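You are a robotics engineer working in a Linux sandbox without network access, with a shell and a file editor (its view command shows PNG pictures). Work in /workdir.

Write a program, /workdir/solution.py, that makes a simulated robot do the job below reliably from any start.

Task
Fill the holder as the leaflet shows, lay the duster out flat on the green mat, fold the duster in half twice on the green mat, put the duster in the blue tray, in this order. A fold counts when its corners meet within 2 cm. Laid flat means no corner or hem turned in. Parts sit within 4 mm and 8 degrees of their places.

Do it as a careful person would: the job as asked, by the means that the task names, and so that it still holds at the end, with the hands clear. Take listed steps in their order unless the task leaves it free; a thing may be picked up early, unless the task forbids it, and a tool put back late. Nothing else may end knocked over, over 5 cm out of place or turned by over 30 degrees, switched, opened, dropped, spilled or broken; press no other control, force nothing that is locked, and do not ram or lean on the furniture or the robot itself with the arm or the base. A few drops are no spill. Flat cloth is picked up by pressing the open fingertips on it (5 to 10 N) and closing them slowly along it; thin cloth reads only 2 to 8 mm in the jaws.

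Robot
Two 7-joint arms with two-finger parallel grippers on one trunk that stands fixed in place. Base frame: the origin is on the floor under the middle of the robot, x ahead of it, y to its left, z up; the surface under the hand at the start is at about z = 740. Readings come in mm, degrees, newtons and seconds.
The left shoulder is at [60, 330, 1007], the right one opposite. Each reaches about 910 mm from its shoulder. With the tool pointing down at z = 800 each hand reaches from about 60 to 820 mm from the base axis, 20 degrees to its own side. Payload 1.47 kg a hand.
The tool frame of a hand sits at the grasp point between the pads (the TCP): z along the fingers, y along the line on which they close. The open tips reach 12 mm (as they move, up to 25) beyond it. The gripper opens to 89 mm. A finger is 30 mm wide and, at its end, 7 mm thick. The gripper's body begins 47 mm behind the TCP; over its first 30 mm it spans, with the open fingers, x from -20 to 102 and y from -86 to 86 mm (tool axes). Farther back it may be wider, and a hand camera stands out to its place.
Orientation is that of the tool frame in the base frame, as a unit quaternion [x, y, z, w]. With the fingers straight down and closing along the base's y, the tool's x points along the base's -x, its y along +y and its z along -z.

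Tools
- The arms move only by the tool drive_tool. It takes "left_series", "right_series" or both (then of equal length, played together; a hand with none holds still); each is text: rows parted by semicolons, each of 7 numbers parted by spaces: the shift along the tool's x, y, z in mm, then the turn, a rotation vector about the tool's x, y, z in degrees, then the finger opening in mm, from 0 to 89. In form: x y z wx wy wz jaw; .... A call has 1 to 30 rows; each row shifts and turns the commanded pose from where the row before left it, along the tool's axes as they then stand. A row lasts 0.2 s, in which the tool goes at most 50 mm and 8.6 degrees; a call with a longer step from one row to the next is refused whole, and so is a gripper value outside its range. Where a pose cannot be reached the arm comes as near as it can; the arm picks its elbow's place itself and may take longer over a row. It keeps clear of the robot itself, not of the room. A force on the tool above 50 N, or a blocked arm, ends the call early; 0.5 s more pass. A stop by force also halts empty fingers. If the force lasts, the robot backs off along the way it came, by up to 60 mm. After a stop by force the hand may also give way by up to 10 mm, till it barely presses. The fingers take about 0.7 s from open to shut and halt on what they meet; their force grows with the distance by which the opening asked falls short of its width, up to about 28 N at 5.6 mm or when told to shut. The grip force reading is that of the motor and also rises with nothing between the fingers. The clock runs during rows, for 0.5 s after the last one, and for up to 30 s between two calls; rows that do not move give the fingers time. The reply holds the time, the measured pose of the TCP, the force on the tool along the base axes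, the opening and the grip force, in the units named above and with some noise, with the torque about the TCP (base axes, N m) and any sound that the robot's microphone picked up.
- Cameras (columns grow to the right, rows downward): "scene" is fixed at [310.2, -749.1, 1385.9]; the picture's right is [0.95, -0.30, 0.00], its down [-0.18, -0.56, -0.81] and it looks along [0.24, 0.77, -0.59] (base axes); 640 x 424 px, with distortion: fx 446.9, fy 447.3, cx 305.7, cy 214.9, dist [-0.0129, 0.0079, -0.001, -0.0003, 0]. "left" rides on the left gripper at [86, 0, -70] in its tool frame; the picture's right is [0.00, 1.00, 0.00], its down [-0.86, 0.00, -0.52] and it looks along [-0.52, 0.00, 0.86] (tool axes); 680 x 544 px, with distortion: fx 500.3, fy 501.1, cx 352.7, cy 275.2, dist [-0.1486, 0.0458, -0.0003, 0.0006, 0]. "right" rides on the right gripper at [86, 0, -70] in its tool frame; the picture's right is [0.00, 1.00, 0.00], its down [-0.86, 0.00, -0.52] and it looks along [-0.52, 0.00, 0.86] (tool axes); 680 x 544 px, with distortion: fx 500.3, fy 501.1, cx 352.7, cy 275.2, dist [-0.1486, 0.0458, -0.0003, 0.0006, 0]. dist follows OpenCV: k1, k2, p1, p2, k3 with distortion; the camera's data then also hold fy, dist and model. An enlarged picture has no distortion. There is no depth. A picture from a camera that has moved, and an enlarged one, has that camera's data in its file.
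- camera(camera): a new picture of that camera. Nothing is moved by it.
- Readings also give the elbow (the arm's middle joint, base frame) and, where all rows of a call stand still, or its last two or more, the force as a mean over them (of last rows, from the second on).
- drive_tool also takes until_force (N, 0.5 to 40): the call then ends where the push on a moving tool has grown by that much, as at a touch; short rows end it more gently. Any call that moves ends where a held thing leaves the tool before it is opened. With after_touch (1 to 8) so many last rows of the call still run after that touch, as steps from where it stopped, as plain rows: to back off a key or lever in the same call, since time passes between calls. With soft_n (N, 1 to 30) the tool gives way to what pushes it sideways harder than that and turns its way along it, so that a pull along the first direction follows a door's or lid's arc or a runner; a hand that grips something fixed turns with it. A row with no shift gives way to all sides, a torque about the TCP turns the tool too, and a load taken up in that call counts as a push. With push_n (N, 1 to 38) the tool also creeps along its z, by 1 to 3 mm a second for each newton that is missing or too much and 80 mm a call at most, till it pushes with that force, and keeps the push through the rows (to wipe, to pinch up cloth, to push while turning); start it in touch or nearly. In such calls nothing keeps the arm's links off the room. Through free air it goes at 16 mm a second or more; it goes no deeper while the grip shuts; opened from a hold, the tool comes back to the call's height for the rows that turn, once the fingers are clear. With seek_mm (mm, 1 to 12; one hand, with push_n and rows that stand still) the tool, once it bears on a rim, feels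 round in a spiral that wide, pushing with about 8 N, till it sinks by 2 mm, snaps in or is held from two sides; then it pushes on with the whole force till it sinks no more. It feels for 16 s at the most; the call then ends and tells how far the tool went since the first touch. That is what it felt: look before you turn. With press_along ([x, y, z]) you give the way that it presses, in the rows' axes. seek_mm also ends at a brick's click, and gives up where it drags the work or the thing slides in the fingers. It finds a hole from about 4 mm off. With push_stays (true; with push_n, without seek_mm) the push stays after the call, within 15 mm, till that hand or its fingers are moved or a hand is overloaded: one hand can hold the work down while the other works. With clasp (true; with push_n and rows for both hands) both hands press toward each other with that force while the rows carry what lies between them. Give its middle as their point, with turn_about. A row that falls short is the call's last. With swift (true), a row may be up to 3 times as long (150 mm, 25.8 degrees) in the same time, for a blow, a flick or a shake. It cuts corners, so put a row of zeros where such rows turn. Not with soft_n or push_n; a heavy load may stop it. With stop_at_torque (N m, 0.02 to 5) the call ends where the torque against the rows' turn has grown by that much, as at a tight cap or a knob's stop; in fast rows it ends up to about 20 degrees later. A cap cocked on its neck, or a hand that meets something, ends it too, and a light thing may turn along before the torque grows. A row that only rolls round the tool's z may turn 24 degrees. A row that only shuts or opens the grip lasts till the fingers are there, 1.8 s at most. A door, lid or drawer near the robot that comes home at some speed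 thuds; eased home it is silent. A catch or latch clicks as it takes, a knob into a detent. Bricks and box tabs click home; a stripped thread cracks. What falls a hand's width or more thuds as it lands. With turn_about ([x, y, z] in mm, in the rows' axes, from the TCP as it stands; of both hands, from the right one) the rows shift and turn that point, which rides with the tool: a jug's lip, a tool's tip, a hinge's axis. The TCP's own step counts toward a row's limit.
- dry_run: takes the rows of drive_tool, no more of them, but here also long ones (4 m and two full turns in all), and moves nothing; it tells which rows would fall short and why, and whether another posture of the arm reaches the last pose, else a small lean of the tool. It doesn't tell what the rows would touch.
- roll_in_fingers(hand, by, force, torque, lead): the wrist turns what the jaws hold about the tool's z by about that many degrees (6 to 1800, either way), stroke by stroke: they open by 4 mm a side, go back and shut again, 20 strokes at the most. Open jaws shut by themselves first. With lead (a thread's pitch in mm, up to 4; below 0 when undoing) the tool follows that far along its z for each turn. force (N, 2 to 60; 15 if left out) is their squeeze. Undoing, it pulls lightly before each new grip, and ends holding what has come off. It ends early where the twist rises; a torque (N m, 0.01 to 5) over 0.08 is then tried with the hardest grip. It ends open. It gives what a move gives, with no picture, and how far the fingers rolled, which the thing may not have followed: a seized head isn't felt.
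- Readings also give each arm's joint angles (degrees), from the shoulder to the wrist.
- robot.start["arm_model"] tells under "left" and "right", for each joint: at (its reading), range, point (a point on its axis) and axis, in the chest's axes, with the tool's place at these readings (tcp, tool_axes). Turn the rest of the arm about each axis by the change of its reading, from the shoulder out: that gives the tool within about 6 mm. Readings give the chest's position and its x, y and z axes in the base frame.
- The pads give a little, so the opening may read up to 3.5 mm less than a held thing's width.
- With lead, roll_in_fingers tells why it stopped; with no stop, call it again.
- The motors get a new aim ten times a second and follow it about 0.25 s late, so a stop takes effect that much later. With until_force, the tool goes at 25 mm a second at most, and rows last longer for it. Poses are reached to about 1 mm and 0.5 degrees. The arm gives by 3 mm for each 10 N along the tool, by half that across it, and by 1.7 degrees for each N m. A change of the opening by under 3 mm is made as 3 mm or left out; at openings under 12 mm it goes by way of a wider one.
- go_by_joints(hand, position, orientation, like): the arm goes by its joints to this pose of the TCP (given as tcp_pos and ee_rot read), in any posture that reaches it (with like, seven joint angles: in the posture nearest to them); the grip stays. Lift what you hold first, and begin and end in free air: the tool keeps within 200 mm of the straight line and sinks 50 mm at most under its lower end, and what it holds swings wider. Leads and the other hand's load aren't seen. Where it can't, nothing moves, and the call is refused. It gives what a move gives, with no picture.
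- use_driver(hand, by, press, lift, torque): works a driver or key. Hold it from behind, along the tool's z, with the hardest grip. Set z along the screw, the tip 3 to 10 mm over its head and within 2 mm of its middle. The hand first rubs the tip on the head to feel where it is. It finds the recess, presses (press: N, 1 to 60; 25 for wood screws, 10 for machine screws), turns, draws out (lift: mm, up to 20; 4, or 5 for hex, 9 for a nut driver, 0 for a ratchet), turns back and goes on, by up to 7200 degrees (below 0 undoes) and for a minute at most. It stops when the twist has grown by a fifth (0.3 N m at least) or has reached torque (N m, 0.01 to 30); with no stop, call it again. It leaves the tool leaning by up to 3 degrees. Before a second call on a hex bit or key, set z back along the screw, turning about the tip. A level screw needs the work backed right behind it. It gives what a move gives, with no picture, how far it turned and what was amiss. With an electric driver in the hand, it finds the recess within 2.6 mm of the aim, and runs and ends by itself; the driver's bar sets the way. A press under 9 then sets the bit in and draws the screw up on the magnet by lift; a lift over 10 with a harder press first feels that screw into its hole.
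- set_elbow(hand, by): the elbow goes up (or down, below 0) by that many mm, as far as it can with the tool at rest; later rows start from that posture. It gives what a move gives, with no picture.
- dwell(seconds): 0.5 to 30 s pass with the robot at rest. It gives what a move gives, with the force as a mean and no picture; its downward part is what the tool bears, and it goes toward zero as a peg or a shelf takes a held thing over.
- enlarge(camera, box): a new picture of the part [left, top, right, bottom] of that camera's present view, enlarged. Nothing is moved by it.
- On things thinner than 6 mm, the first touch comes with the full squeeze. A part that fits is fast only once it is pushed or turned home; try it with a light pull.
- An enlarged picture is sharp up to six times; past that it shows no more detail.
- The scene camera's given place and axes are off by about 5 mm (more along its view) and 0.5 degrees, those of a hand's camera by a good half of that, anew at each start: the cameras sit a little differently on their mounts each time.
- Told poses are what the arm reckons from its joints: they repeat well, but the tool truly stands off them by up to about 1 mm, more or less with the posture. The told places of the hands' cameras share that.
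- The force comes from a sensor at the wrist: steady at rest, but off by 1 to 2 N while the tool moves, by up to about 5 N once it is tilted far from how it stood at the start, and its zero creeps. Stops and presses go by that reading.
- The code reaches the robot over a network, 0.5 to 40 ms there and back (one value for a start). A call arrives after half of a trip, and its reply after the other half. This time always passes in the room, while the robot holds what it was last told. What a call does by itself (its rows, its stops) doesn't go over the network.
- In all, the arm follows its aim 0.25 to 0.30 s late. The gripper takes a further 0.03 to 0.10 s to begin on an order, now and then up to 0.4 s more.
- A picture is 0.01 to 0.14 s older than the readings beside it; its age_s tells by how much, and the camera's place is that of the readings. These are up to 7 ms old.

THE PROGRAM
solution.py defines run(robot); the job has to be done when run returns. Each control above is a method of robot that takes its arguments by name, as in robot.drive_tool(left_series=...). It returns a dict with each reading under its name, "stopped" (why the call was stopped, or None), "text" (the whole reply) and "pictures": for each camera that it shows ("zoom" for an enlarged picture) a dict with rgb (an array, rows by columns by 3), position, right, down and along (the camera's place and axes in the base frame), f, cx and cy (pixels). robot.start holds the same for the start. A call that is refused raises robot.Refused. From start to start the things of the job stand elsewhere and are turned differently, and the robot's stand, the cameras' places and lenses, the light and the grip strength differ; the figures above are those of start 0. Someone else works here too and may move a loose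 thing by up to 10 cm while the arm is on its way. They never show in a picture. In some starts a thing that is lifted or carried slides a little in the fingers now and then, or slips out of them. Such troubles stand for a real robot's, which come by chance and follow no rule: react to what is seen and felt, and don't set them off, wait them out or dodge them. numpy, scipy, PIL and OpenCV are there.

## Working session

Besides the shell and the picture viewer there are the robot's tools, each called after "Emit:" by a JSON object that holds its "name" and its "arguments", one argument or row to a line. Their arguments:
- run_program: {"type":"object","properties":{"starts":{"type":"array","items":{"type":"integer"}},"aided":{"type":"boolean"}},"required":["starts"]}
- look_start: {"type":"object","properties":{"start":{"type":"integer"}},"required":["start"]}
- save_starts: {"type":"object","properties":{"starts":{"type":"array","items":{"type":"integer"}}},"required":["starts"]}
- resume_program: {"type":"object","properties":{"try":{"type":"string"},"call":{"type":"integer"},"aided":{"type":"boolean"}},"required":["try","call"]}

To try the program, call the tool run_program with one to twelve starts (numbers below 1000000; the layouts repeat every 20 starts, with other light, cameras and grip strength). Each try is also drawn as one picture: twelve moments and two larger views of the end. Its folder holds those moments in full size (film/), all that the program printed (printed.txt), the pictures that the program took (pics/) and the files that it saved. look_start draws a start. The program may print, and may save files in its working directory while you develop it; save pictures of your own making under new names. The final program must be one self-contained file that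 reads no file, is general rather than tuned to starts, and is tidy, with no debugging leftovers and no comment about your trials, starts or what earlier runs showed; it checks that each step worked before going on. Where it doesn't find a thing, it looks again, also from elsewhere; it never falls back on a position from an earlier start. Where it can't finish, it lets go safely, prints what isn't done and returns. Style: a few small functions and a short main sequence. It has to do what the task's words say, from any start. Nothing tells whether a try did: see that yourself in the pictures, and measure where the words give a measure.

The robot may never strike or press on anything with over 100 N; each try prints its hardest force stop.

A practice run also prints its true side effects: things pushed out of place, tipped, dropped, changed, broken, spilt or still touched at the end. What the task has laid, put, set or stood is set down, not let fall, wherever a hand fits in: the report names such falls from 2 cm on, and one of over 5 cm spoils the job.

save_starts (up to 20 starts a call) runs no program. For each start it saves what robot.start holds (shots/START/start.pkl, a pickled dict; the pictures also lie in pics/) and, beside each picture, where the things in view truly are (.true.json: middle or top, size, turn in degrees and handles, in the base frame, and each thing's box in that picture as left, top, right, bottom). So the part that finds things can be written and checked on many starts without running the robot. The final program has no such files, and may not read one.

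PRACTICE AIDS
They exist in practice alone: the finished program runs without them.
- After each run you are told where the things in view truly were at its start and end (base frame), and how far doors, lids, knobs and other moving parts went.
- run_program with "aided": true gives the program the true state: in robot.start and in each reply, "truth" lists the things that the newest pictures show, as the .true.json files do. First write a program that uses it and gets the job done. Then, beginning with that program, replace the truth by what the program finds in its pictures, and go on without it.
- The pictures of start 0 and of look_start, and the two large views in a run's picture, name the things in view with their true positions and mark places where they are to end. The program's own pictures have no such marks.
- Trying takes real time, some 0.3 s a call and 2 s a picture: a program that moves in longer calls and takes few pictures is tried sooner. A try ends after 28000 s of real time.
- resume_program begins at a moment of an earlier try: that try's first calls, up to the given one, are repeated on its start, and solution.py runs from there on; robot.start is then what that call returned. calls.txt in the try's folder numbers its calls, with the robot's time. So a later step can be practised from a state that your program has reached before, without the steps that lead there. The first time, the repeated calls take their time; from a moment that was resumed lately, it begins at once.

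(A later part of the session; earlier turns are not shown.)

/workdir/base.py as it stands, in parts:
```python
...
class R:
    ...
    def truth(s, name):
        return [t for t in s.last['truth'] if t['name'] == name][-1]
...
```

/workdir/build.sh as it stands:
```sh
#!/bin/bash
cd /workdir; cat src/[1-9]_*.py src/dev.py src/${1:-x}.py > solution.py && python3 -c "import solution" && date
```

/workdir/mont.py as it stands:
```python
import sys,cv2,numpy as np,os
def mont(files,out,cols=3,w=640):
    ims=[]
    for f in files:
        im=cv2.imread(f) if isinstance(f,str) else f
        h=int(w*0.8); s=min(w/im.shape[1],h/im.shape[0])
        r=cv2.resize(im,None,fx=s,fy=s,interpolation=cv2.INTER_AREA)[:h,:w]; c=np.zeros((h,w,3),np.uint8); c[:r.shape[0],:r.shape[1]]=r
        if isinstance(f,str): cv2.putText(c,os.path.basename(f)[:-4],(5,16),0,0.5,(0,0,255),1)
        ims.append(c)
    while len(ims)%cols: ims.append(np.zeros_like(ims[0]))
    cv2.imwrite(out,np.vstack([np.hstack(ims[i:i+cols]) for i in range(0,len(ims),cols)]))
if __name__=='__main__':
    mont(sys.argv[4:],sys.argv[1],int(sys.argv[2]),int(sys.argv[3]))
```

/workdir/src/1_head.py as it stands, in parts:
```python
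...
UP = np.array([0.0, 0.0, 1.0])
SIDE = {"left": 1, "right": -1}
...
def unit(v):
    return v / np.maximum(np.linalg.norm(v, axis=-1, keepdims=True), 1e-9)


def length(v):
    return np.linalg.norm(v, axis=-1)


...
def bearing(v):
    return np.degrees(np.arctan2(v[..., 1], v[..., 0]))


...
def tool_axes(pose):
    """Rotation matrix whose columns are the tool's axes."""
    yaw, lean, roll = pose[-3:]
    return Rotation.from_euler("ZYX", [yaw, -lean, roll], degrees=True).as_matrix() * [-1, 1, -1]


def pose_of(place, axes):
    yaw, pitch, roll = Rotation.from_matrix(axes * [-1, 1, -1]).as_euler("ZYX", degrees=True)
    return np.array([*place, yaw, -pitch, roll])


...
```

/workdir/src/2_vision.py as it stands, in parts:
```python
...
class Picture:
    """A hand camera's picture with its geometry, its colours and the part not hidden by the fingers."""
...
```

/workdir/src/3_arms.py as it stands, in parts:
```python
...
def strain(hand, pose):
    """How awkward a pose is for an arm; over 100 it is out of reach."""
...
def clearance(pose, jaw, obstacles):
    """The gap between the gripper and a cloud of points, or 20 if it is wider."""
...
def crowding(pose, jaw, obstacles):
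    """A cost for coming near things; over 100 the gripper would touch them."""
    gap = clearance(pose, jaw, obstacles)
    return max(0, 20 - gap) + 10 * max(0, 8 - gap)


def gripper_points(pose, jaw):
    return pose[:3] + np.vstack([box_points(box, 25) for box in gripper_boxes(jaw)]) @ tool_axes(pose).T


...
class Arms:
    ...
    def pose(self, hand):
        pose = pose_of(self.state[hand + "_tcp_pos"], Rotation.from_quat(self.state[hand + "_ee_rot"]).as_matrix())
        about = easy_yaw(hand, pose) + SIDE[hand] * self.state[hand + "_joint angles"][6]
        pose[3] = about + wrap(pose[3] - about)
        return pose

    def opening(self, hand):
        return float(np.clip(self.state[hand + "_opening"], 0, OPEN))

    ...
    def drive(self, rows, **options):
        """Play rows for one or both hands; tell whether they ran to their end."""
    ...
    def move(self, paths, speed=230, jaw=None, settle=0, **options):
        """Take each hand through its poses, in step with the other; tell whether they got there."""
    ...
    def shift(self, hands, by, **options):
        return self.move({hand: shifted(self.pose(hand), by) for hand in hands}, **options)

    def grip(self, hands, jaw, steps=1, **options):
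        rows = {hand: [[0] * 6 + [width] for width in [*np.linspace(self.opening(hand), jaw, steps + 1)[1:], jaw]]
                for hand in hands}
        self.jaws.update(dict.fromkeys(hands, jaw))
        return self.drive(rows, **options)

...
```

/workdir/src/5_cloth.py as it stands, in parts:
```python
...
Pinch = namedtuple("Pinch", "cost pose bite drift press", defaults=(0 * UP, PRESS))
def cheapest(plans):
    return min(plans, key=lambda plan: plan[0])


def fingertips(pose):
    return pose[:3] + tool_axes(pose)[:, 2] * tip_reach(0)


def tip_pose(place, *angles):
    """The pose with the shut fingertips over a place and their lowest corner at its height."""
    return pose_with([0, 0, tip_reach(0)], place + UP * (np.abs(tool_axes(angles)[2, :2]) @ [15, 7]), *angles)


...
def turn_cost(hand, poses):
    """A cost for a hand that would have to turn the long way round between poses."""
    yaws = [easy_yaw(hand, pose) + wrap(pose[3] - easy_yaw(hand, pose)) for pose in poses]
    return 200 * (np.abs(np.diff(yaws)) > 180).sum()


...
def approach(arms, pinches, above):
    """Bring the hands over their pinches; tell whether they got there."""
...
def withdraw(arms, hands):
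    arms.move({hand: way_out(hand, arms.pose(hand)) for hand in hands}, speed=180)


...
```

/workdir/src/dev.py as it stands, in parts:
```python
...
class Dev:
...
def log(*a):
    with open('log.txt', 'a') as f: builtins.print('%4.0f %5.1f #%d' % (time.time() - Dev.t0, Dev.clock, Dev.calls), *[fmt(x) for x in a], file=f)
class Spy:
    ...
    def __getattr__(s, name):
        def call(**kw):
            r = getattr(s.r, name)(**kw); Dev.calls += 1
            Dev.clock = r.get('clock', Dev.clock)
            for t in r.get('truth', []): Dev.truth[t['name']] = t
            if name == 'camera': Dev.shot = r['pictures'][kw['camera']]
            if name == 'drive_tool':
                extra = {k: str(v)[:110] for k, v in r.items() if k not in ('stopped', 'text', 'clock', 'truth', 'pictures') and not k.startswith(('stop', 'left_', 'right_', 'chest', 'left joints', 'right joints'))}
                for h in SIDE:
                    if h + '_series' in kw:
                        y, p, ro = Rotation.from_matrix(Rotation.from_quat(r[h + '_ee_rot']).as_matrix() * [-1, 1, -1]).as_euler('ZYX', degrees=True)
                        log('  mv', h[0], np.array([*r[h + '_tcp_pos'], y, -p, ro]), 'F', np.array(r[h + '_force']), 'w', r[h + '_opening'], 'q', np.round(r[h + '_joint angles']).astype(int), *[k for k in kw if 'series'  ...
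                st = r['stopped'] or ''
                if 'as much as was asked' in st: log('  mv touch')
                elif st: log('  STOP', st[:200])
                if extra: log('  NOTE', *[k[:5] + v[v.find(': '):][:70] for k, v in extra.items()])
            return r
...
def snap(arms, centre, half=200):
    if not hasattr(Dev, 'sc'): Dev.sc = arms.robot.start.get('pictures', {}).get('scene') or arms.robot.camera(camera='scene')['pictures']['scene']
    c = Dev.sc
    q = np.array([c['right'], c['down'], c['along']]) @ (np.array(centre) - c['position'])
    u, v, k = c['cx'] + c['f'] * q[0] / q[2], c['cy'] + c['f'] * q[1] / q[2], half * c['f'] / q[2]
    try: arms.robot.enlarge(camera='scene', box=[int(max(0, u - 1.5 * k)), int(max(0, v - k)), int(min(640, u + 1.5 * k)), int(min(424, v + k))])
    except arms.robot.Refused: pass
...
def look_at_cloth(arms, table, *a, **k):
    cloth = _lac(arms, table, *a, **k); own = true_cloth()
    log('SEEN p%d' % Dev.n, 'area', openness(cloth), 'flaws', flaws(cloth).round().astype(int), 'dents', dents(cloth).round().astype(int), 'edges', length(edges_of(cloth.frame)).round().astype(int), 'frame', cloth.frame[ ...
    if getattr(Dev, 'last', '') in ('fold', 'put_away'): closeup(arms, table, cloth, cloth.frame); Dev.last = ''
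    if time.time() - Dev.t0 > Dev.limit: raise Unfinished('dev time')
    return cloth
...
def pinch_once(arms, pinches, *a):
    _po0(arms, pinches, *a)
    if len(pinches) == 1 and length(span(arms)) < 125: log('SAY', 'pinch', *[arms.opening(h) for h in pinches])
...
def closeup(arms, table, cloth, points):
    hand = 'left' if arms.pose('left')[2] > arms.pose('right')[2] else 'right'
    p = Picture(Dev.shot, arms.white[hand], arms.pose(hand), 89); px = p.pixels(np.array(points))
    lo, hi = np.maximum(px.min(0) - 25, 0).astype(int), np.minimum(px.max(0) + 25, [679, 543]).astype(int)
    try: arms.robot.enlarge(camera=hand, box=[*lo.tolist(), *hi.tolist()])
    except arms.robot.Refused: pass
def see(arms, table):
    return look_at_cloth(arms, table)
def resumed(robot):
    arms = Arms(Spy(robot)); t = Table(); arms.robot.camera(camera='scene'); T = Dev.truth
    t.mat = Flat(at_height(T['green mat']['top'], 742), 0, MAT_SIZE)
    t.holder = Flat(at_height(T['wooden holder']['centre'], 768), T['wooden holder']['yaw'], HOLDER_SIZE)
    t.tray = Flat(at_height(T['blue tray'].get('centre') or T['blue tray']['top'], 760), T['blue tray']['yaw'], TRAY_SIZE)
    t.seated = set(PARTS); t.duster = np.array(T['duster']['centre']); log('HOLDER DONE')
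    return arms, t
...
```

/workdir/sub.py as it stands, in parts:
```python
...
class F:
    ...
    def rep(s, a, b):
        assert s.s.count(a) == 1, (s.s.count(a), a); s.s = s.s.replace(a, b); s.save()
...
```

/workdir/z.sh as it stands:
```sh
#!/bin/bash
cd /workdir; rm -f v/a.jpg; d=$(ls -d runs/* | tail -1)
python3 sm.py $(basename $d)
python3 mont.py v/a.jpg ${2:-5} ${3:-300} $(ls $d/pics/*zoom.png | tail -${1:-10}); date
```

View /workdir/v/a.jpg

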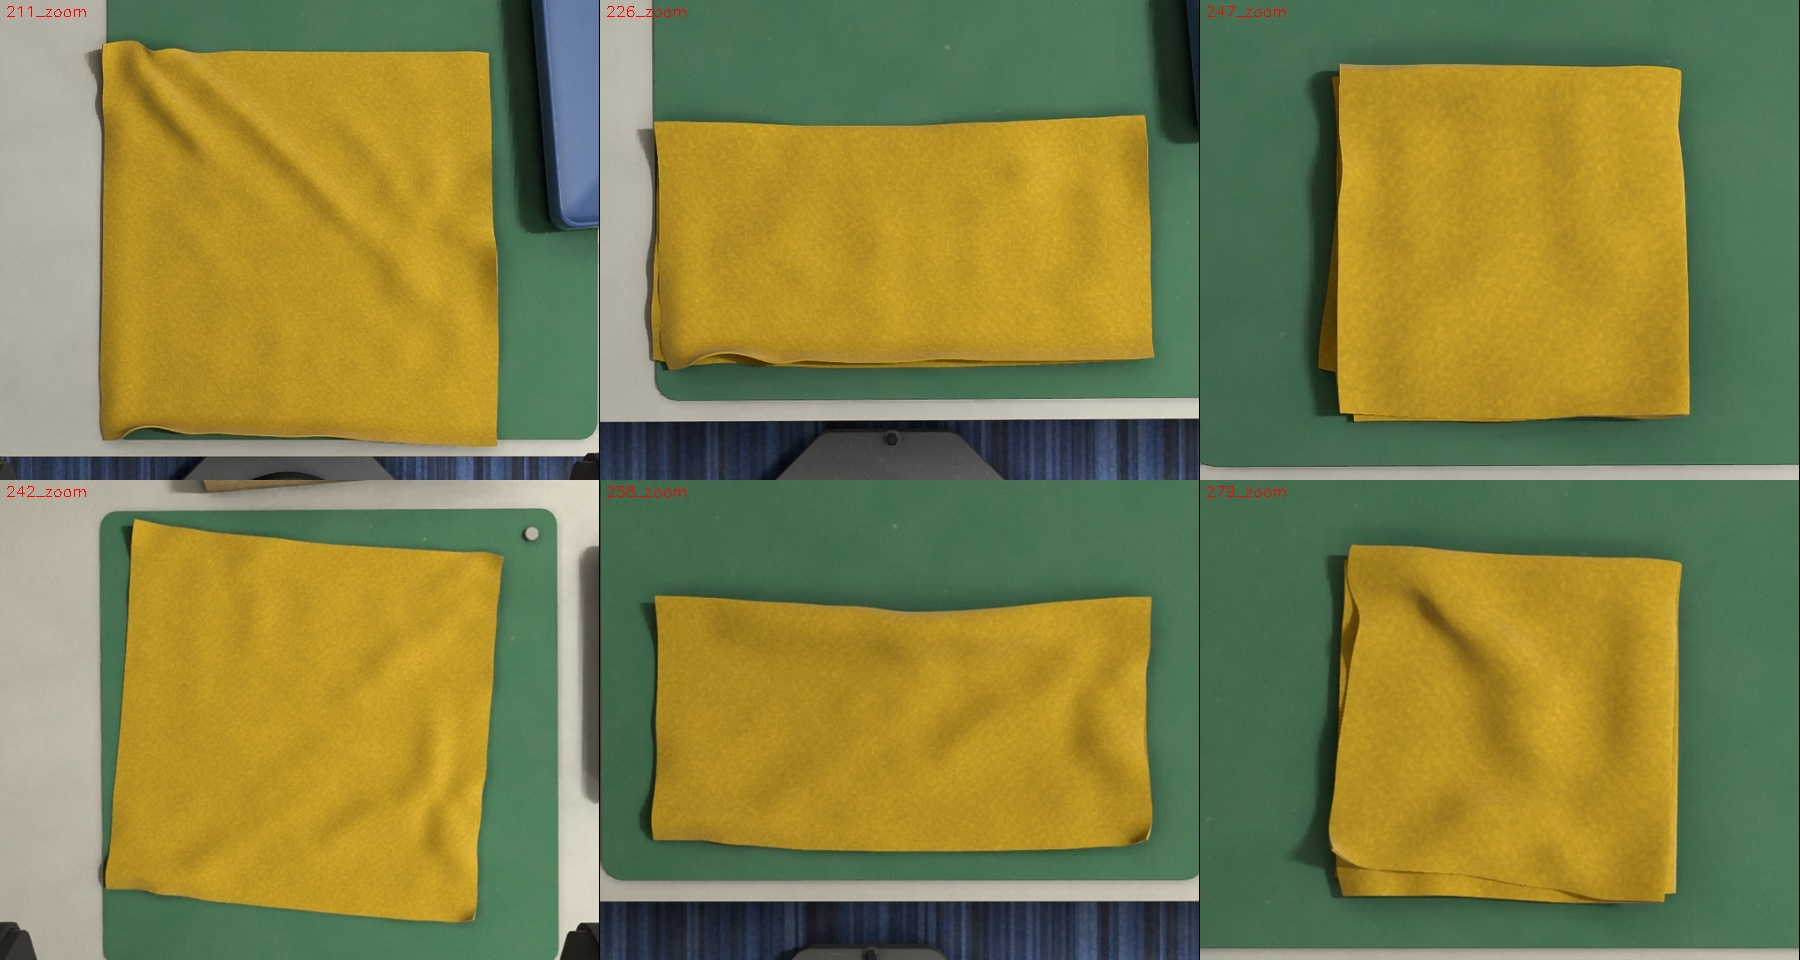

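```bash
cd /workdir; cp -r src src_044; sed -n 222,230p runs/044_start123/calls.txt | cut -c1-100; cat > src/q.py <<'E'
P = dict(d=24, out=10, inset=18, roll0=0, roll1=0, peak=85, z=6, brush=34, bz=3, press=6.5)
def cs(arms, tag, at=None, half=70):
    c = np.mean([fingertips(arms.pose(h)) for h in SIDE], axis=0) if at is None else at
    snap(arms, c, half)
    log('SAY', tag, np.array(Dev.truth['duster']['own_corners']).astype(int), [arms.opening(h) for h in SIDE])
def rolled(pose, axis, angle, place):
    R = Rotation.from_rotvec(axis * angle, degrees=True).as_matrix()
    return tip_pose(place, *pose_of(place, R @ tool_axes(pose))[3:])
def turn_over(arms, table, cloth):
    FL, NL, NR, FR = cloth.frame
    u, line = unit(NL + FL - NR - FR), unit(FR - NR)
    bite = P['d'] + P['out']
    spots = [FR - P['inset'] * line, NR + P['inset'] * line]
    l2 = unit(FL - NL)
    goals = [FL - P['inset'] * l2 - P['d'] * u, NL + P['inset'] * l2 - P['d'] * u]
    obstacles, plans = table.obstacles(), []
    for hands in permutations(SIDE):
        for lean in range(0, 31, 3):
            g = {h: tip_pose(s + (P['d'] - bite / 2) * u, bearing(line) + flip, lean, 0) for h, s, flip in zip(hands, spots, (180, 0))}
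            if clearance(g['left'], bite, gripper_points(g['right'], bite)) < 13: continue
            paths = {}
            for h, s, goal in zip(hands, spots, goals):
                s = s + P['d'] * u
                paths[h] = [rolled(g[h], np.cross(UP, u), P['roll1'] * k, s + k * (goal - s) + up * UP) for k, up in ((0.12, 0.45 * P['peak']), (0.4, P['peak']), (0.6, P['peak']), (0.9, 0.4 * P['peak']), (1, P['z']))]
            cost = sum(max(strain(h, p) + crowding(p, bite, obstacles) for p in [g[h], *paths[h]]) + turn_cost(h, [g[h], *paths[h]]) for h in hands)
            plans.append((cost + lean, g, paths)); break
    cost, g, paths = cheapest(plans)
    log('SAY', 'cost', [p[0] for p in plans], g)
    pinches = {h: Pinch(cost, p, bite, bite / 2 * u, P['press']) for h, p in g.items()}
    if not approach(arms, pinches, 30): return
    pinch_once(arms, pinches)
    cs(arms, 'pinched')
    arms.move({h: p[:2] for h, p in paths.items()}, speed=90)
    cs(arms, 'mid', half=110)
    arms.move({h: p[2:] for h, p in paths.items()}, speed=90)
    cs(arms, 'end')
    rows = {}
    for hand in SIDE:
        step = u * (32 - arms.opening(hand)) / 8 @ tool_axes(arms.pose(hand))
        rows[hand] = [[*step, 0, 0, 0, width] for width in np.linspace(arms.opening(hand), 32, 5)[1:]]
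    arms.drive(rows); arms.jaws.update(left=32, right=32)
    cs(arms, 'opened')
    arms.shift(SIDE, u * P['brush'] + P['bz'] * UP, speed=50)
    cs(arms, 'brushed')
    withdraw(arms, SIDE)
def run(robot):
    arms, table = resumed(robot)
    try:
        cloth = look_at_cloth(arms, table)
        turn_over(arms, table, cloth); Dev.last = 'fold'; log('ACT', 'fold_second', None); cloth = see(arms, table)
    except Exception:
        import traceback; log(traceback.format_exc()[-600:])
    log('DONE')
E
./build.sh q
```

```text
222 473.8 s camera
223 475.6 s drive_tool
224 479.6 s go_by_joints
225 481.2 s drive_tool
226 481.2 s camera
227 481.6 s enlarge
228 483.9 s drive_tool
229 483.9 s camera
230 484.0 s camera
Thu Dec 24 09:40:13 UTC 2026
```

Emit:
{"name": "resume_program", "arguments": {
  "try": "044_start123",
  "call": 226,
  "aided": true
}}

```text
start 123: the program ran to its end; ended at 503 s after 11 calls; force stops 0; side effects: none; picture: runs/045_start123/film.png
truly, at the start (base frame, mm): wooden holder middle [716.0, -7.0, 753.0], turned -84.0 degrees; spray bottle middle [468.0, 69.0, 799.0], turned -14.0 degrees; glue stick middle [553.0, -24.0, 786.0], turned -6.0 degrees; grease pot middle [505.0, -101.0, 766.0], turned -39.0 degrees; oil bottle middle [363.0, 134.0, 790.0], turned -144.0 degrees; nozzle tube middle [641.0, 97.0, 774.0], turned -147.0 degrees; duster middle [498.0, 218.0, 758.0], its own corners [[581.0, 281.0, 741.0], [567.0, 190.0, 757.0], [416.0, 181.0, 742.0], [417.0, 275.0, 745.0]], 25% lying open; green mat top [497.0, -48.0, 742.0], turned -90.0 degrees; blue tray top [574.0, -269.0, 745.0], turned -175.0 degrees; blue tray middle [574.0, -269.0, 752.0], turned -175.0 degrees
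truly, at the end (base frame, mm): wooden holder middle [717.0, -7.0, 753.0], turned -84.0 degrees; spray bottle middle [707.0, 85.0, 806.0], turned 35.0 degrees; glue stick middle [712.0, 40.0, 793.0], turned -36.0 degrees; grease pot middle [716.0, -10.0, 773.0], turned -59.0 degrees; oil bottle middle [722.0, -64.0, 798.0], turned -154.0 degrees; nozzle tube middle [728.0, -103.0, 781.0], turned -86.0 degrees; duster middle [574.0, -262.0, 750.0], its own corners [[634.0, -192.0, 752.0], [638.0, -198.0, 749.0], [632.0, -193.0, 761.0], [629.0, -190.0, 752.0]], 26% lying open; green mat top [497.0, -48.0, 742.0], turned -90.0 degrees; blue tray top [574.0, -270.0, 745.0], turned -175.0 degrees; blue tray middle [574.0, -271.0, 752.0], turned -175.0 degrees; leaflet middle [905.0, -139.0, 873.0], turned -93.0 degrees
```

```bash
cd /workdir; ./z.sh 6 3 560
```

```text
== 045_start123 pokes 0 seats 0 ups 0 stops 0 notes 0; end 829s
26 !SAY cost (611.17 171.83) {right:[635.7,-322.2,773.3,184.1,15.0,0.0] left:[521.1,-330.3,773.3,4.1,15.0,0.0]}
!NOTE left : the arm is stretched; short by 39.0 mm and 0.0 degrees) !NOTE left : the arm is stretched; short by 29.0 mm and 0.0 degrees) >fold_second !NOTE left : the arm is stretched; short by 39.0 mm and 1.0 degrees) !NOTE left : joint 7 at its end (1 is at the shoulder); short by 9.0 mm and 3.0 d !NOTE left : the arm is stretched; short by 29.0 mm and 7.0 degrees) 26 #11 p2 d[7,3,2,3] e[147,141,138,144] GAP 14 [[-4,6,3],[-9,8,3],[-6,5,12]]
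KeyError: 'left'
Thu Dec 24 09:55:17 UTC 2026ls: cannot access 'runs/045_start123/pics/*zoom.png': No such file or directory
Traceback (most recent call last):
  File "/workdir/mont.py", line 13, in <module>
    mont(sys.argv[4:],sys.argv[1],int(sys.argv[2]),int(sys.argv[3]))
    ~~~~^^^^^^^^^^^^^^^^^^^^^^^^^^^^^^^^^^^^^^^^^^^^^^^^^^^^^^^^^^^^
  File "/workdir/mont.py", line 11, in mont
    cv2.imwrite(out,np.vstack([np.hstack(ims[i:i+cols]) for i in range(0,len(ims),cols)]))
                    ~~~~~~~~~^^^^^^^^^^^^^^^^^^^^^^^^^^^^^^^^^^^^^^^^^^^^^^^^^^^^^^^^^^^^
ValueError: need at least one array to concatenate
```

View /workdir/v/a.jpg

```text
The path /workdir/v/a.jpg does not exist. Please provide a valid path.
```

```bash
cd /workdir; for s in 123 137 135 128; do grep -n "enlarge" runs/044_start$s/calls.txt | tr '\n' ' '; echo; done; python3 - <<'E'
from sub import F
F('dev.py').rep("Picture(Dev.shot, arms.white[hand], arms.pose(hand), 89)","Picture(Dev.shot, arms.white[hand], arms.pose(hand), 89)").rep("hand = 'left' if arms.pose('left')[2] > arms.pose('right')[2] else 'right'","hand = Dev.hand").rep("Dev.shot = r['pictures'][kw['camera']]","Dev.shot = r['pictures'][kw['camera']]; Dev.hand = kw['camera']")
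E
cat sub.py; grep -n "Dev.hand" src/dev.py | cut -c1-80
```

```text
176:176 358.9 s enlarge 190:190 394.9 s enlarge 209:209 446.6 s enlarge 227:227 481.6 s enlarge 
204:204 408.3 s enlarge 218:218 440.6 s enlarge 237:237 487.2 s enlarge 251:251 511.7 s enlarge 267:267 541.8 s enlarge 
199:199 382.4 s enlarge 213:213 419.7 s enlarge 239:239 479.4 s enlarge 355:355 716.7 s enlarge 369:369 757.8 s enlarge 388:388 805.5 s enlarge 404:404 834.0 s enlarge 
377:377 747.5 s enlarge 391:391 793.7 s enlarge 410:410 836.5 s enlarge 426:426 867.6 s enlarge 
import re
class F:
    def __init__(s, p): s.p = '/workdir/src/' + p; s.s = open(s.p).read()
    def sub(s, name, new):
        m = re.search(r'^(def|class) %s[(:].*?(?=^\S|\Z)' % name, s.s, re.S | re.M); assert m, name
        s.s = s.s[:m.start()] + (new.strip('\n') + '\n\n\n' if new.strip() else '') + s.s[m.end():]; s.save()
    def rep(s, a, b):
        assert s.s.count(a) == 1, (s.s.count(a), a); s.s = s.s.replace(a, b); s.save()
    def save(s): open(s.p, 'w').write(s.s)Traceback (most recent call last):
  File "<stdin>", line 2, in <module>
AttributeError: 'NoneType' object has no attribute 'rep'
```

```bash
cd /workdir; python3 - <<'E'
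from sub import F
f=F('dev.py'); f.rep("hand = 'left' if arms.pose('left')[2] > arms.pose('right')[2] else 'right'","hand = Dev.hand"); f.rep("Dev.shot = r['pictures'][kw['camera']]","Dev.shot = r['pictures'][kw['camera']]; Dev.hand = kw['camera']")
E
./build.sh q
```

```text
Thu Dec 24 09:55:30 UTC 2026
```

Emit:
{"name": "resume_program", "arguments": {
  "try": "044_start123",
  "call": 190,
  "aided": true
}}

```text
start 123: the program ran to its end; ended at 430 s after 25 calls; force stops 0; side effects: none; picture: runs/046_start123/film.png
truly, at the start (base frame, mm): wooden holder middle [716.0, -7.0, 753.0], turned -84.0 degrees; spray bottle middle [468.0, 69.0, 799.0], turned -14.0 degrees; glue stick middle [553.0, -24.0, 786.0], turned -6.0 degrees; grease pot middle [505.0, -101.0, 766.0], turned -39.0 degrees; oil bottle middle [363.0, 134.0, 790.0], turned -144.0 degrees; nozzle tube middle [641.0, 97.0, 774.0], turned -147.0 degrees; duster middle [498.0, 218.0, 758.0], its own corners [[581.0, 281.0, 741.0], [567.0, 190.0, 757.0], [416.0, 181.0, 742.0], [417.0, 275.0, 745.0]], 25% lying open; green mat top [497.0, -48.0, 742.0], turned -90.0 degrees; blue tray top [574.0, -269.0, 745.0], turned -175.0 degrees; blue tray middle [574.0, -269.0, 752.0], turned -175.0 degrees
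truly, at the end (base frame, mm): wooden holder middle [717.0, -7.0, 753.0], turned -84.0 degrees; spray bottle middle [707.0, 85.0, 806.0], turned 35.0 degrees; glue stick middle [712.0, 40.0, 793.0], turned -36.0 degrees; grease pot middle [716.0, -10.0, 773.0], turned -59.0 degrees; oil bottle middle [722.0, -64.0, 798.0], turned -154.0 degrees; nozzle tube middle [728.0, -103.0, 781.0], turned -86.0 degrees; duster middle [398.0, 29.0, 748.0], its own corners [[349.0, 127.0, 742.0], [345.0, 125.0, 743.0], [349.0, 130.0, 750.0], [330.0, -108.0, 748.0]], 35% lying open; green mat top [497.0, -48.0, 742.0], turned -90.0 degrees; blue tray top [574.0, -269.0, 745.0], turned -175.0 degrees
```

```bash
cd /workdir; ./z.sh 6 3 560
```

```text
== 046_start123 pokes 0 seats 0 ups 0 stops 0 notes 0; end 728s
50 !SAY cost (92.86 69.23) {right:[475.0,-146.9,773.3,181.1,15.0,0.0] left:[359.8,-149.0,773.3,1.1,15.0,0.0]}
!SAY pinched [[347,119,743],[341,108,746],[345,-132,757],[349,-151,743]] (2.40 0.00)
!SAY mid [[347,119,743],[341,108,746],[344,-38,828],[349,-151,743]] (2.40 0.00)
!SAY end [[349,126,742],[345,124,743],[342,101,750],[318,-90,752]] (2.40 0.00)
!SAY opened [[349,126,742],[346,124,743],[345,102,755],[330,-108,748]] (32.30 32.00)
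!SAY brushed [[349,127,742],[345,125,743],[349,130,750],[330,-108,748]] (32.30 32.00)
>fold_second 34 #24 p2 d[2,5,6,86] e[139,244,141,246] GAP 239 [[-4,-2,1],[-19,-235,6],[0,3,8]]
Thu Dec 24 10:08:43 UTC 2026
```

View /workdir/v/a.jpg

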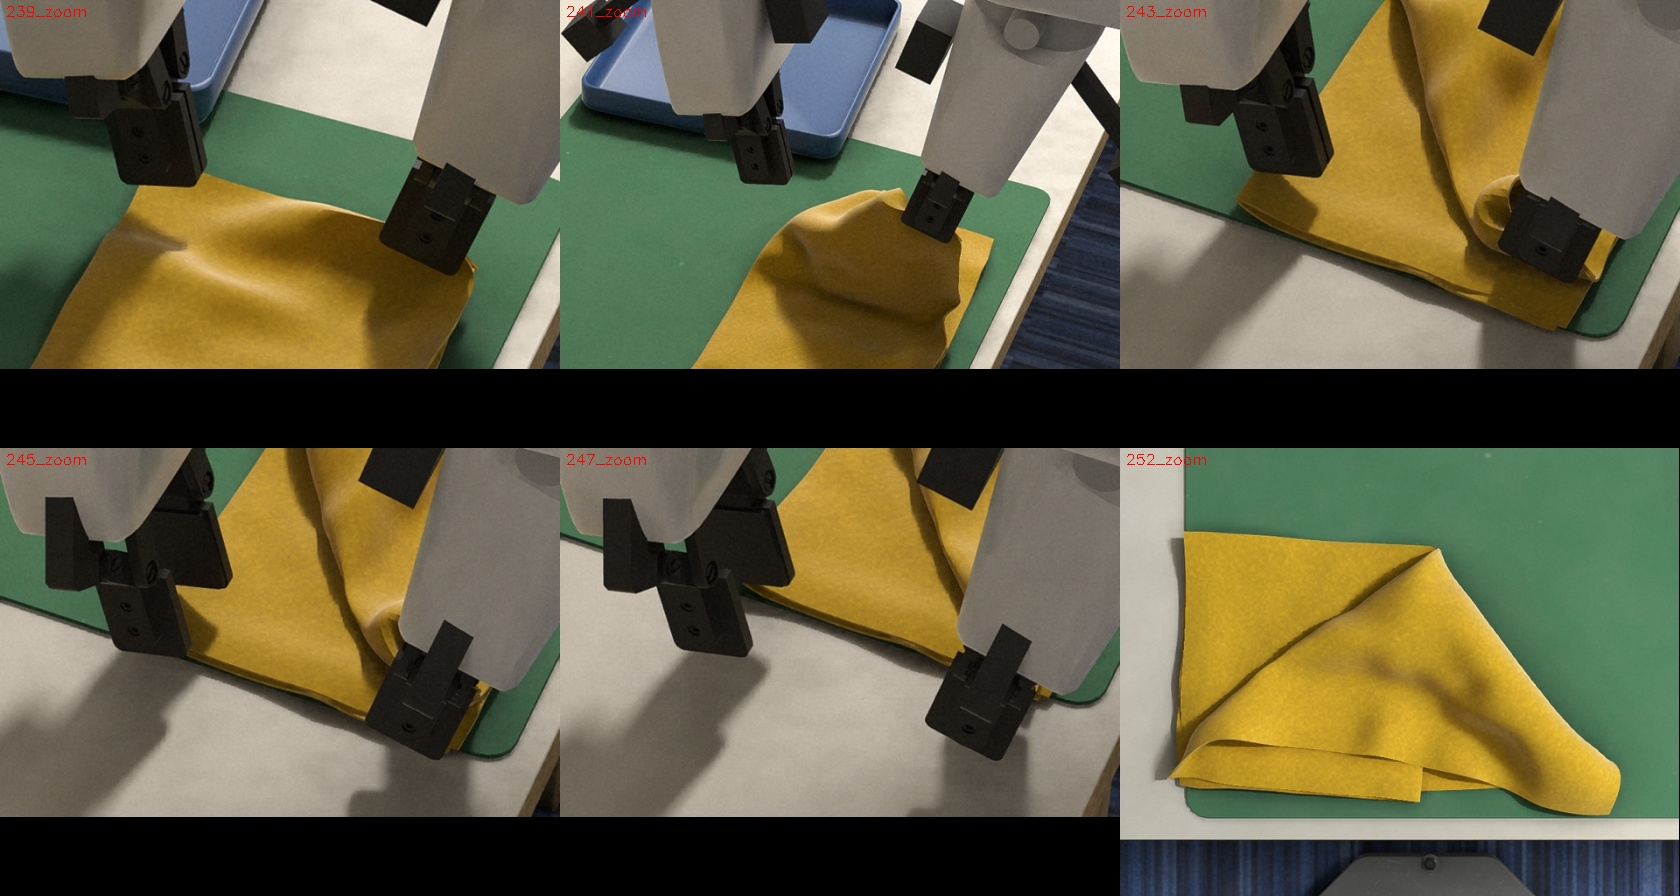

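```bash
cd /workdir; cp src/q.py src/q_turn.py; cat > src/p.py <<'E'
def rolled(pose, axis, angle, place):
    R = Rotation.from_rotvec(axis * angle, degrees=True).as_matrix()
    return tip_pose(place, *pose_of(place, R @ tool_axes(pose))[3:])
def trial(arms, table, k, d, out, roll, turn, drift=1, press=6.5, inset=14):
    cloth = look_at_cloth(arms, table); f = cloth.frame
    c, u, v = f[k], unit(f[3 - k] - f[k]), unit(f[k ^ 1] - f[k])
    hand = 'left' if k < 2 else 'right'
    w = u * np.cos(np.radians(turn)) + v * np.sin(np.radians(turn))
    spot = c + inset * v * (turn == 0) + inset * u * (turn == 90)
    bite = d + out
    place = spot + (d - bite / 2) * w
    pose = min((rolled(tip_pose(place, bearing(w) + flip, 0, 0), np.cross(UP, w), -roll, place) for flip in (90, -90)), key=lambda p: strain(hand, p))
    pinches = {hand: Pinch(0, pose, bite, drift * bite / 2 * w, press)}
    if not approach(arms, pinches, 30): return
    pinch_once(arms, pinches)
    arms.shift([hand], 35 * UP + 10 * u, speed=90)
    tip = fingertips(arms.pose(hand))
    arms.robot.enlarge(camera=hand, box=[200, 270, 500, 510])
    own = np.array(Dev.truth['duster']['own_corners']) - tip
    own = own[np.argsort(length(own))[:2]] @ np.array([u, v, UP]).T
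    log('SAY', 'T', k, d, out, roll, turn, drift, press, 'w', arms.opening(hand), own.round().astype(int) if k in (1, 2) else '')
    arms.shift([hand], -51 * UP - 10 * u, speed=60)
    step = -w * (32 - arms.opening(hand)) / 8 @ tool_axes(arms.pose(hand))
    arms.drive({hand: [[*step, 0, 0, 0, width] for width in np.linspace(arms.opening(hand), 32, 5)[1:]]}); arms.jaws[hand] = 32
    arms.shift([hand], -w * (d + 8) + 2 * UP, speed=50)
    withdraw(arms, [hand])
TRIALS = [(2, 26, 8, 12, 0), (3, 26, 8, 0, 0), (1, 34, 6, 12, 45), (0, 34, 6, 0, 45),
          (2, 26, 8, 22, 0), (3, 26, 8, 12, 0), (1, 34, 6, 22, 45), (0, 26, 8, 0, 90),
          (2, 26, 8, 6, 0), (1, 34, 6, 6, 45), (2, 26, 8, 12, 90), (1, 26, 8, 12, 0)]
def run(robot):
    arms, table = resumed(robot)
    try:
        for t in TRIALS: trial(arms, table, *t)
        Dev.last = 'fold'; see(arms, table)
    except Exception:
        import traceback; log(traceback.format_exc()[-600:])
    log('DONE')
E
./build.sh p
```

```text
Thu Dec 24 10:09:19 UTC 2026
```

Emit:
{"name": "resume_program", "arguments": {
  "try": "044_start123",
  "call": 190,
  "aided": true
}}

```text
start 123: the program ran to its end; ended at 662 s after 161 calls; force stops 0; side effects: none; picture: runs/047_start123/film.png
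truly, at the start (base frame, mm): wooden holder middle [716.0, -7.0, 753.0], turned -84.0 degrees; spray bottle middle [468.0, 69.0, 799.0], turned -14.0 degrees; glue stick middle [553.0, -24.0, 786.0], turned -6.0 degrees; grease pot middle [505.0, -101.0, 766.0], turned -39.0 degrees; oil bottle middle [363.0, 134.0, 790.0], turned -144.0 degrees; nozzle tube middle [641.0, 97.0, 774.0], turned -147.0 degrees; duster middle [498.0, 218.0, 758.0], its own corners [[581.0, 281.0, 741.0], [567.0, 190.0, 757.0], [416.0, 181.0, 742.0], [417.0, 275.0, 745.0]], 25% lying open; green mat top [497.0, -48.0, 742.0], turned -90.0 degrees; blue tray top [574.0, -269.0, 745.0], turned -175.0 degrees; blue tray middle [574.0, -269.0, 752.0], turned -175.0 degrees
truly, at the end (base frame, mm): wooden holder middle [717.0, -7.0, 753.0], turned -84.0 degrees; spray bottle middle [707.0, 85.0, 806.0], turned 35.0 degrees; glue stick middle [712.0, 40.0, 793.0], turned -36.0 degrees; grease pot middle [716.0, -10.0, 773.0], turned -59.0 degrees; oil bottle middle [722.0, -64.0, 798.0], turned -154.0 degrees; nozzle tube middle [728.0, -103.0, 781.0], turned -86.0 degrees; duster middle [337.0, -53.0, 734.0], its own corners [[314.0, 69.0, 675.0], [300.0, 61.0, 689.0], [289.0, -188.0, 723.0], [298.0, -197.0, 722.0]], 40% lying open; green mat top [497.0, -48.0, 742.0], turned -90.0 degrees; blue tray top [592.0, -292.0, 745.0], turned -160.0 degrees
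```

```bash
cd /workdir; ./z.sh 13 5 330
```

```text
== 047_start123 pokes 0 seats 0 ups 0 stops 0 notes 0; end 549s
50 !SAY T 2 26 8 12 0 1 6.50 w 1.90 [[-1,-16,3],[-28,-13,-54]]
49 !SAY T 3 26 8 0 0 1 6.50 w 0.00 
49 !SAY T 1 34 6 12 45 1 6.50 w 2.90 [[5,-7,-3],[-29,-19,-54]]
49 !SAY T 0 34 6 0 45 1 6.50 w 2.90 
49 !SAY T 2 26 8 22 0 1 6.50 w 0.00 [[6,-18,-48],[-30,-14,-53]]
49 !SAY T 3 26 8 12 0 1 6.50 w 0.00 
49 !SAY T 1 34 6 22 45 1 6.50 w 2.90 [[2,-3,-1],[-2,-4,5]]
48 !SAY T 0 26 8 0 90 1 6.50 w 2.40 
49 !SAY T 2 26 8 6 0 1 6.50 w 1.90 [[0,-10,4],[14,-23,-3]]
49 !SAY T 1 34 6 6 45 1 6.50 w 2.90 [[1,-3,-1],[3,-6,6]]
49 !SAY T 2 26 8 12 90 1 6.50 w 2.90 [[-12,-3,11],[7,-5,23]]
48 !SAY T 1 26 8 12 0 1 6.50 w 1.60 [[0,-1,-6],[-18,7,-94]]
38
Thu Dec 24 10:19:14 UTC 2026
```

View /workdir/v/a.jpg

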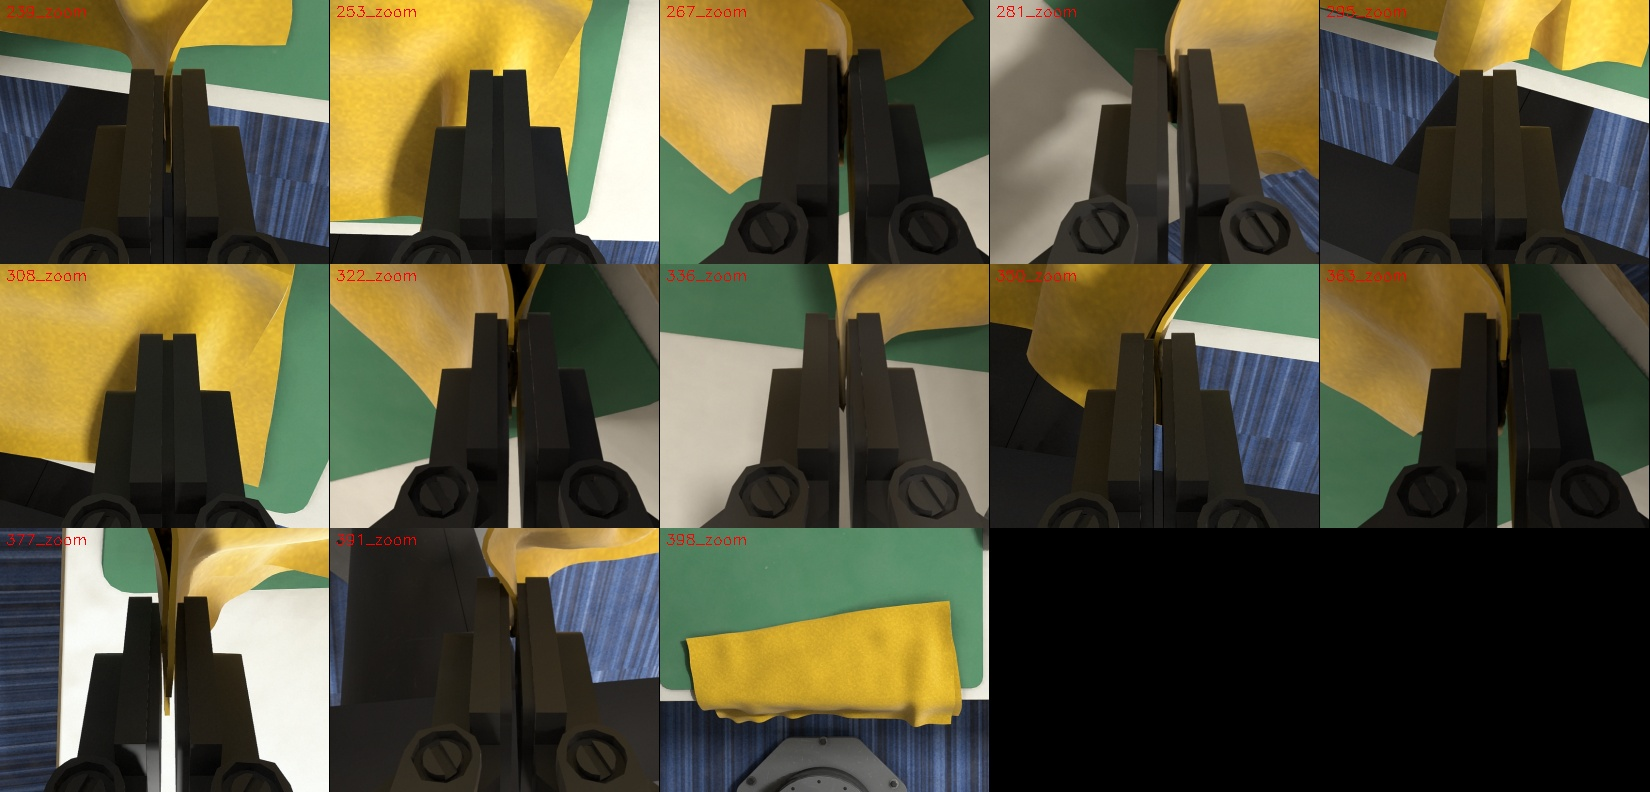

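```bash
cd /workdir; grep -E "TRUE|SAY" runs/047_start123/log.txt | cut -d' ' -f3- | sed 's/open.*//' | cut -c1-130; sed -n 4,16p runs/047_start123/log.txt | cut -c1-110
```

```text
 4 396.9 #4 TRUE  [[351,123,743],[345,113,746],[351,-155,754],[349,-151,743]] 
24 407.6 #11 SAY T 2 26 8 12 0 1 6.50 w 1.90 [[-1,-16,3],[-28,-13,-54]]
40 416.2 #17 TRUE  [[336,70,743],[331,60,746],[341,-162,749],[346,-204,743]] 
52 426.3 #24 SAY T 3 26 8 0 0 1 6.50 w 0.00 
63 435.1 #30 TRUE  [[336,70,743],[331,60,746],[341,-162,749],[346,-204,743]] 
91 448.6 #37 SAY T 1 34 6 12 45 1 6.50 w 2.90 [[5,-7,-3],[-29,-19,-54]]
459.8 #43 TRUE  [[302,99,733],[310,78,742],[327,-132,748],[335,-173,743]] 
471.3 #50 SAY T 0 34 6 0 45 1 6.50 w 2.90 
480.5 #56 TRUE  [[331,139,741],[343,121,746],[336,-95,748],[341,-135,743]] 
491.1 #63 SAY T 2 26 8 22 0 1 6.50 w 0.00 [[6,-18,-48],[-30,-14,-53]]
500.2 #69 TRUE  [[308,79,739],[322,62,745],[335,-154,750],[346,-193,745]] 
510.5 #76 SAY T 3 26 8 12 0 1 6.50 w 0.00 
519.4 #82 TRUE  [[308,79,739],[322,62,745],[335,-154,750],[346,-193,745]] 
535.0 #89 SAY T 1 34 6 22 45 1 6.50 w 2.90 [[2,-3,-1],[-2,-4,5]]
548.4 #95 TRUE  [[306,81,739],[312,70,744],[333,-149,750],[346,-187,745]] 
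561.4 #102 SAY T 0 26 8 0 90 1 6.50 w 2.40 
570.9 #108 TRUE  [[317,91,742],[323,78,746],[332,-143,750],[341,-182,745]] 
581.6 #115 SAY T 2 26 8 6 0 1 6.50 w 1.90 [[0,-10,4],[14,-23,-3]]
590.2 #121 TRUE  [[309,37,740],[315,24,745],[322,-205,746],[333,-232,749]] 
604.0 #128 SAY T 1 34 6 6 45 1 6.50 w 2.90 [[1,-3,-1],[3,-6,6]]
615.2 #134 TRUE  [[295,48,716],[295,43,721],[311,-196,746],[326,-217,749]] 
630.3 #141 SAY T 2 26 8 12 90 1 6.50 w 2.90 [[-12,-3,11],[7,-5,23]]
640.7 #147 TRUE  [[298,41,709],[296,37,715],[310,-205,755],[316,-221,745]] 
652.4 #154 SAY T 1 26 8 12 0 1 6.50 w 1.60 [[0,-1,-6],[-18,7,-94]]
661.7 #160 TRUE  [[314,69,675],[300,61,689],[289,-188,723],[298,-197,722]] 
   4 396.9 #4 TRUE  [[351,123,743],[345,113,746],[351,-155,754],[349,-151,743]] open 0.50 top 761.00 sides [12
   4 396.9 #4 SEEN p1 area 0.50 flaws [133,133,132,132,-2,132,-4,132] dents [1,7,5,3] edges [138,283,139,276] 
   6 399.6 #5   mv l [429.6,399.8,1060.2,180.0,-14.8,-0.4] F [-0.2,0.1,0.6] w 88.80 q [36,-42,-36,134,-26,68,1
   6 399.6 #5   mv r [360.9,-152.8,801.3,-179.4,0.2,-11.8] F [0.2,0.2,0.4] w 33.90 q [-13,-7,42,156,34,28,-2]
   6 399.6 #5 approach {right:(0 [362.0,-151.7,771.2,-179.6,-0.0,-12.0] 34 [-0.1,17.0,0.0] 6.50)} 30 -> True
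   9 401.9 #6   mv r [362.4,-152.5,770.7,-179.4,0.2,-11.8] F [0.1,0.1,2.3] w 33.90 q [-13,1,42,156,30,20,0] un
   9 401.9 #6   mv touch
  12 403.2 #7   mv r [362.4,-152.0,770.6,-179.3,0.0,-11.6] F [-1.3,-0.8,6.2] w 34.40 q [-13,1,42,156,29,19,1] 
  17 405.3 #8   mv r [363.5,-133.6,769.3,-179.5,-0.3,-12.0] F [-0.1,-1.0,6.6] w 4.50 q [-11,4,42,155,27,18,5] 
  20 406.4 #9   mv r [361.7,-133.2,785.1,-179.4,-0.1,-11.8] F [0.4,0.3,0.3] w 1.90 q [-11,-1,43,155,30,22,4]
  23 407.6 #10   mv r [361.3,-124.2,820.3,-179.4,-0.1,-11.8] F [0.2,0.5,-0.1] w 1.90 q [-10,-9,42,154,33,31,4]
  24 407.6 #11 SAY T 2 26 8 12 0 1 6.50 w 1.90 [[-1,-16,3],[-28,-13,-54]]
  28 409.2 #12   mv r [365.6,-132.6,772.6,-179.5,-0.7,-12.1] F [2.0,0.2,8.8] w 1.90 q [-11,3,42,155,28,18,5]
```

```bash
cd /workdir; python3 - <<'E'
from sub import F
f=F('p.py')
f.rep("    pose = min(", "    if turn == -45: place = c + unit(u + v) * (d - 15); bite = 2 * d + out; drift = 0\n    pose = min(")
f.rep("arms.shift([hand], -51 * UP - 10 * u, speed=60)", "arms.shift([hand], -46 * UP - 10 * u, speed=60)\n    if turn == -45:\n        arms.grip([hand], 40, steps=3); withdraw(arms, [hand]); return")
f.s=f.s[:f.s.index('TRIALS =')]+'''TRIALS = [(2, 22, 14, 0, -45), (1, 26, 8, 4, 0), (3, 22, 14, 0, -45), (0, 34, 6, 4, 45), (2, 26, 8, 4, 0), (1, 26, 14, 0, -45), (2, 34, 6, 4, 45), (1, 26, 8, 4, 90)]
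'''+f.s[f.s.index('def run(robot)'):]
f.rep("    cloth = look_at_cloth(arms, table); f = cloth.frame", "    Dev.last = 'fold'; cloth = look_at_cloth(arms, table); f = cloth.frame")
E
./build.sh p
```

```text
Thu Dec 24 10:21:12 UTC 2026
```

Emit:
{"name": "resume_program", "arguments": {
  "try": "044_start123",
  "call": 190,
  "aided": true
}}

```text
start 123: the program ran to its end; ended at 577 s after 114 calls; force stops 0; side effects: none; picture: runs/048_start123/film.png
truly, at the start (base frame, mm): wooden holder middle [716.0, -7.0, 753.0], turned -84.0 degrees; spray bottle middle [468.0, 69.0, 799.0], turned -14.0 degrees; glue stick middle [553.0, -24.0, 786.0], turned -6.0 degrees; grease pot middle [505.0, -101.0, 766.0], turned -39.0 degrees; oil bottle middle [363.0, 134.0, 790.0], turned -144.0 degrees; nozzle tube middle [641.0, 97.0, 774.0], turned -147.0 degrees; duster middle [498.0, 218.0, 758.0], its own corners [[581.0, 281.0, 741.0], [567.0, 190.0, 757.0], [416.0, 181.0, 742.0], [417.0, 275.0, 745.0]], 25% lying open; green mat top [497.0, -48.0, 742.0], turned -90.0 degrees; blue tray top [574.0, -269.0, 745.0], turned -175.0 degrees; blue tray middle [574.0, -269.0, 752.0], turned -175.0 degrees
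truly, at the end (base frame, mm): wooden holder middle [717.0, -7.0, 753.0], turned -84.0 degrees; spray bottle middle [707.0, 85.0, 806.0], turned 35.0 degrees; glue stick middle [712.0, 40.0, 793.0], turned -36.0 degrees; grease pot middle [716.0, -10.0, 773.0], turned -59.0 degrees; oil bottle middle [722.0, -64.0, 798.0], turned -154.0 degrees; nozzle tube middle [728.0, -103.0, 781.0], turned -86.0 degrees; duster middle [401.0, -32.0, 746.0], its own corners [[331.0, 103.0, 743.0], [321.0, 90.0, 761.0], [350.0, -171.0, 752.0], [349.0, -158.0, 749.0]], 49% lying open; green mat top [497.0, -48.0, 742.0], turned -90.0 degrees; blue tray top [574.0, -269.0, 745.0], turned -175.0 degrees
```

```bash
cd /workdir; ./z.sh 16 6 300; grep -E "TRUE" runs/048_start123/log.txt | sed 's/.*TRUE//; s/open.*//'
```

```text
== 048_start123 pokes 0 seats 0 ups 0 stops 0 notes 0; end 409s
50 !SAY T 2 22 14 0 -45 0 6.50 w 2.90 [[4,3,0],[7,7,25]]
49 !SAY T 1 26 8 4 0 1 6.50 w 2.40 [[-1,-10,7],[-12,1,-3]]
49 !SAY T 3 22 14 0 -45 0 6.50 w 1.90 
48 !SAY T 0 34 6 4 45 1 6.50 w 2.90 
48 !SAY T 2 26 8 4 0 1 6.50 w 2.40 [[0,-17,7],[-29,-12,-54]]
48 !LOST !SAY T 1 26 14 0 -45 0 6.50 w 1.90 [[1,0,-9],[8,9,18]]
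47 !SAY T 2 34 6 4 45 1 6.50 w 1.90 [[-7,5,15],[-13,-17,-43]]
48 !SAY T 1 26 8 4 90 1 6.50 w 4.00 [[-5,-1,-2],[-2,-1,26]]
48
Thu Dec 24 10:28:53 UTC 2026
  [[351,123,743],[345,113,746],[351,-155,754],[349,-151,743]] 
  [[350,121,743],[344,111,746],[348,-151,763],[343,-149,743]] 
  [[352,122,743],[342,115,752],[348,-151,762],[342,-149,743]] 
  [[355,116,743],[347,109,752],[356,-161,759],[349,-159,743]] 
  [[353,116,743],[347,109,753],[356,-161,759],[349,-159,743]] 
  [[351,108,743],[339,92,751],[351,-177,750],[347,-159,743]] 
  [[354,102,743],[340,96,764],[351,-174,752],[347,-159,743]] 
  [[354,102,743],[339,96,764],[352,-173,752],[350,-160,749]] 
  [[331,103,743],[321,90,761],[350,-171,752],[349,-158,749]] 
```

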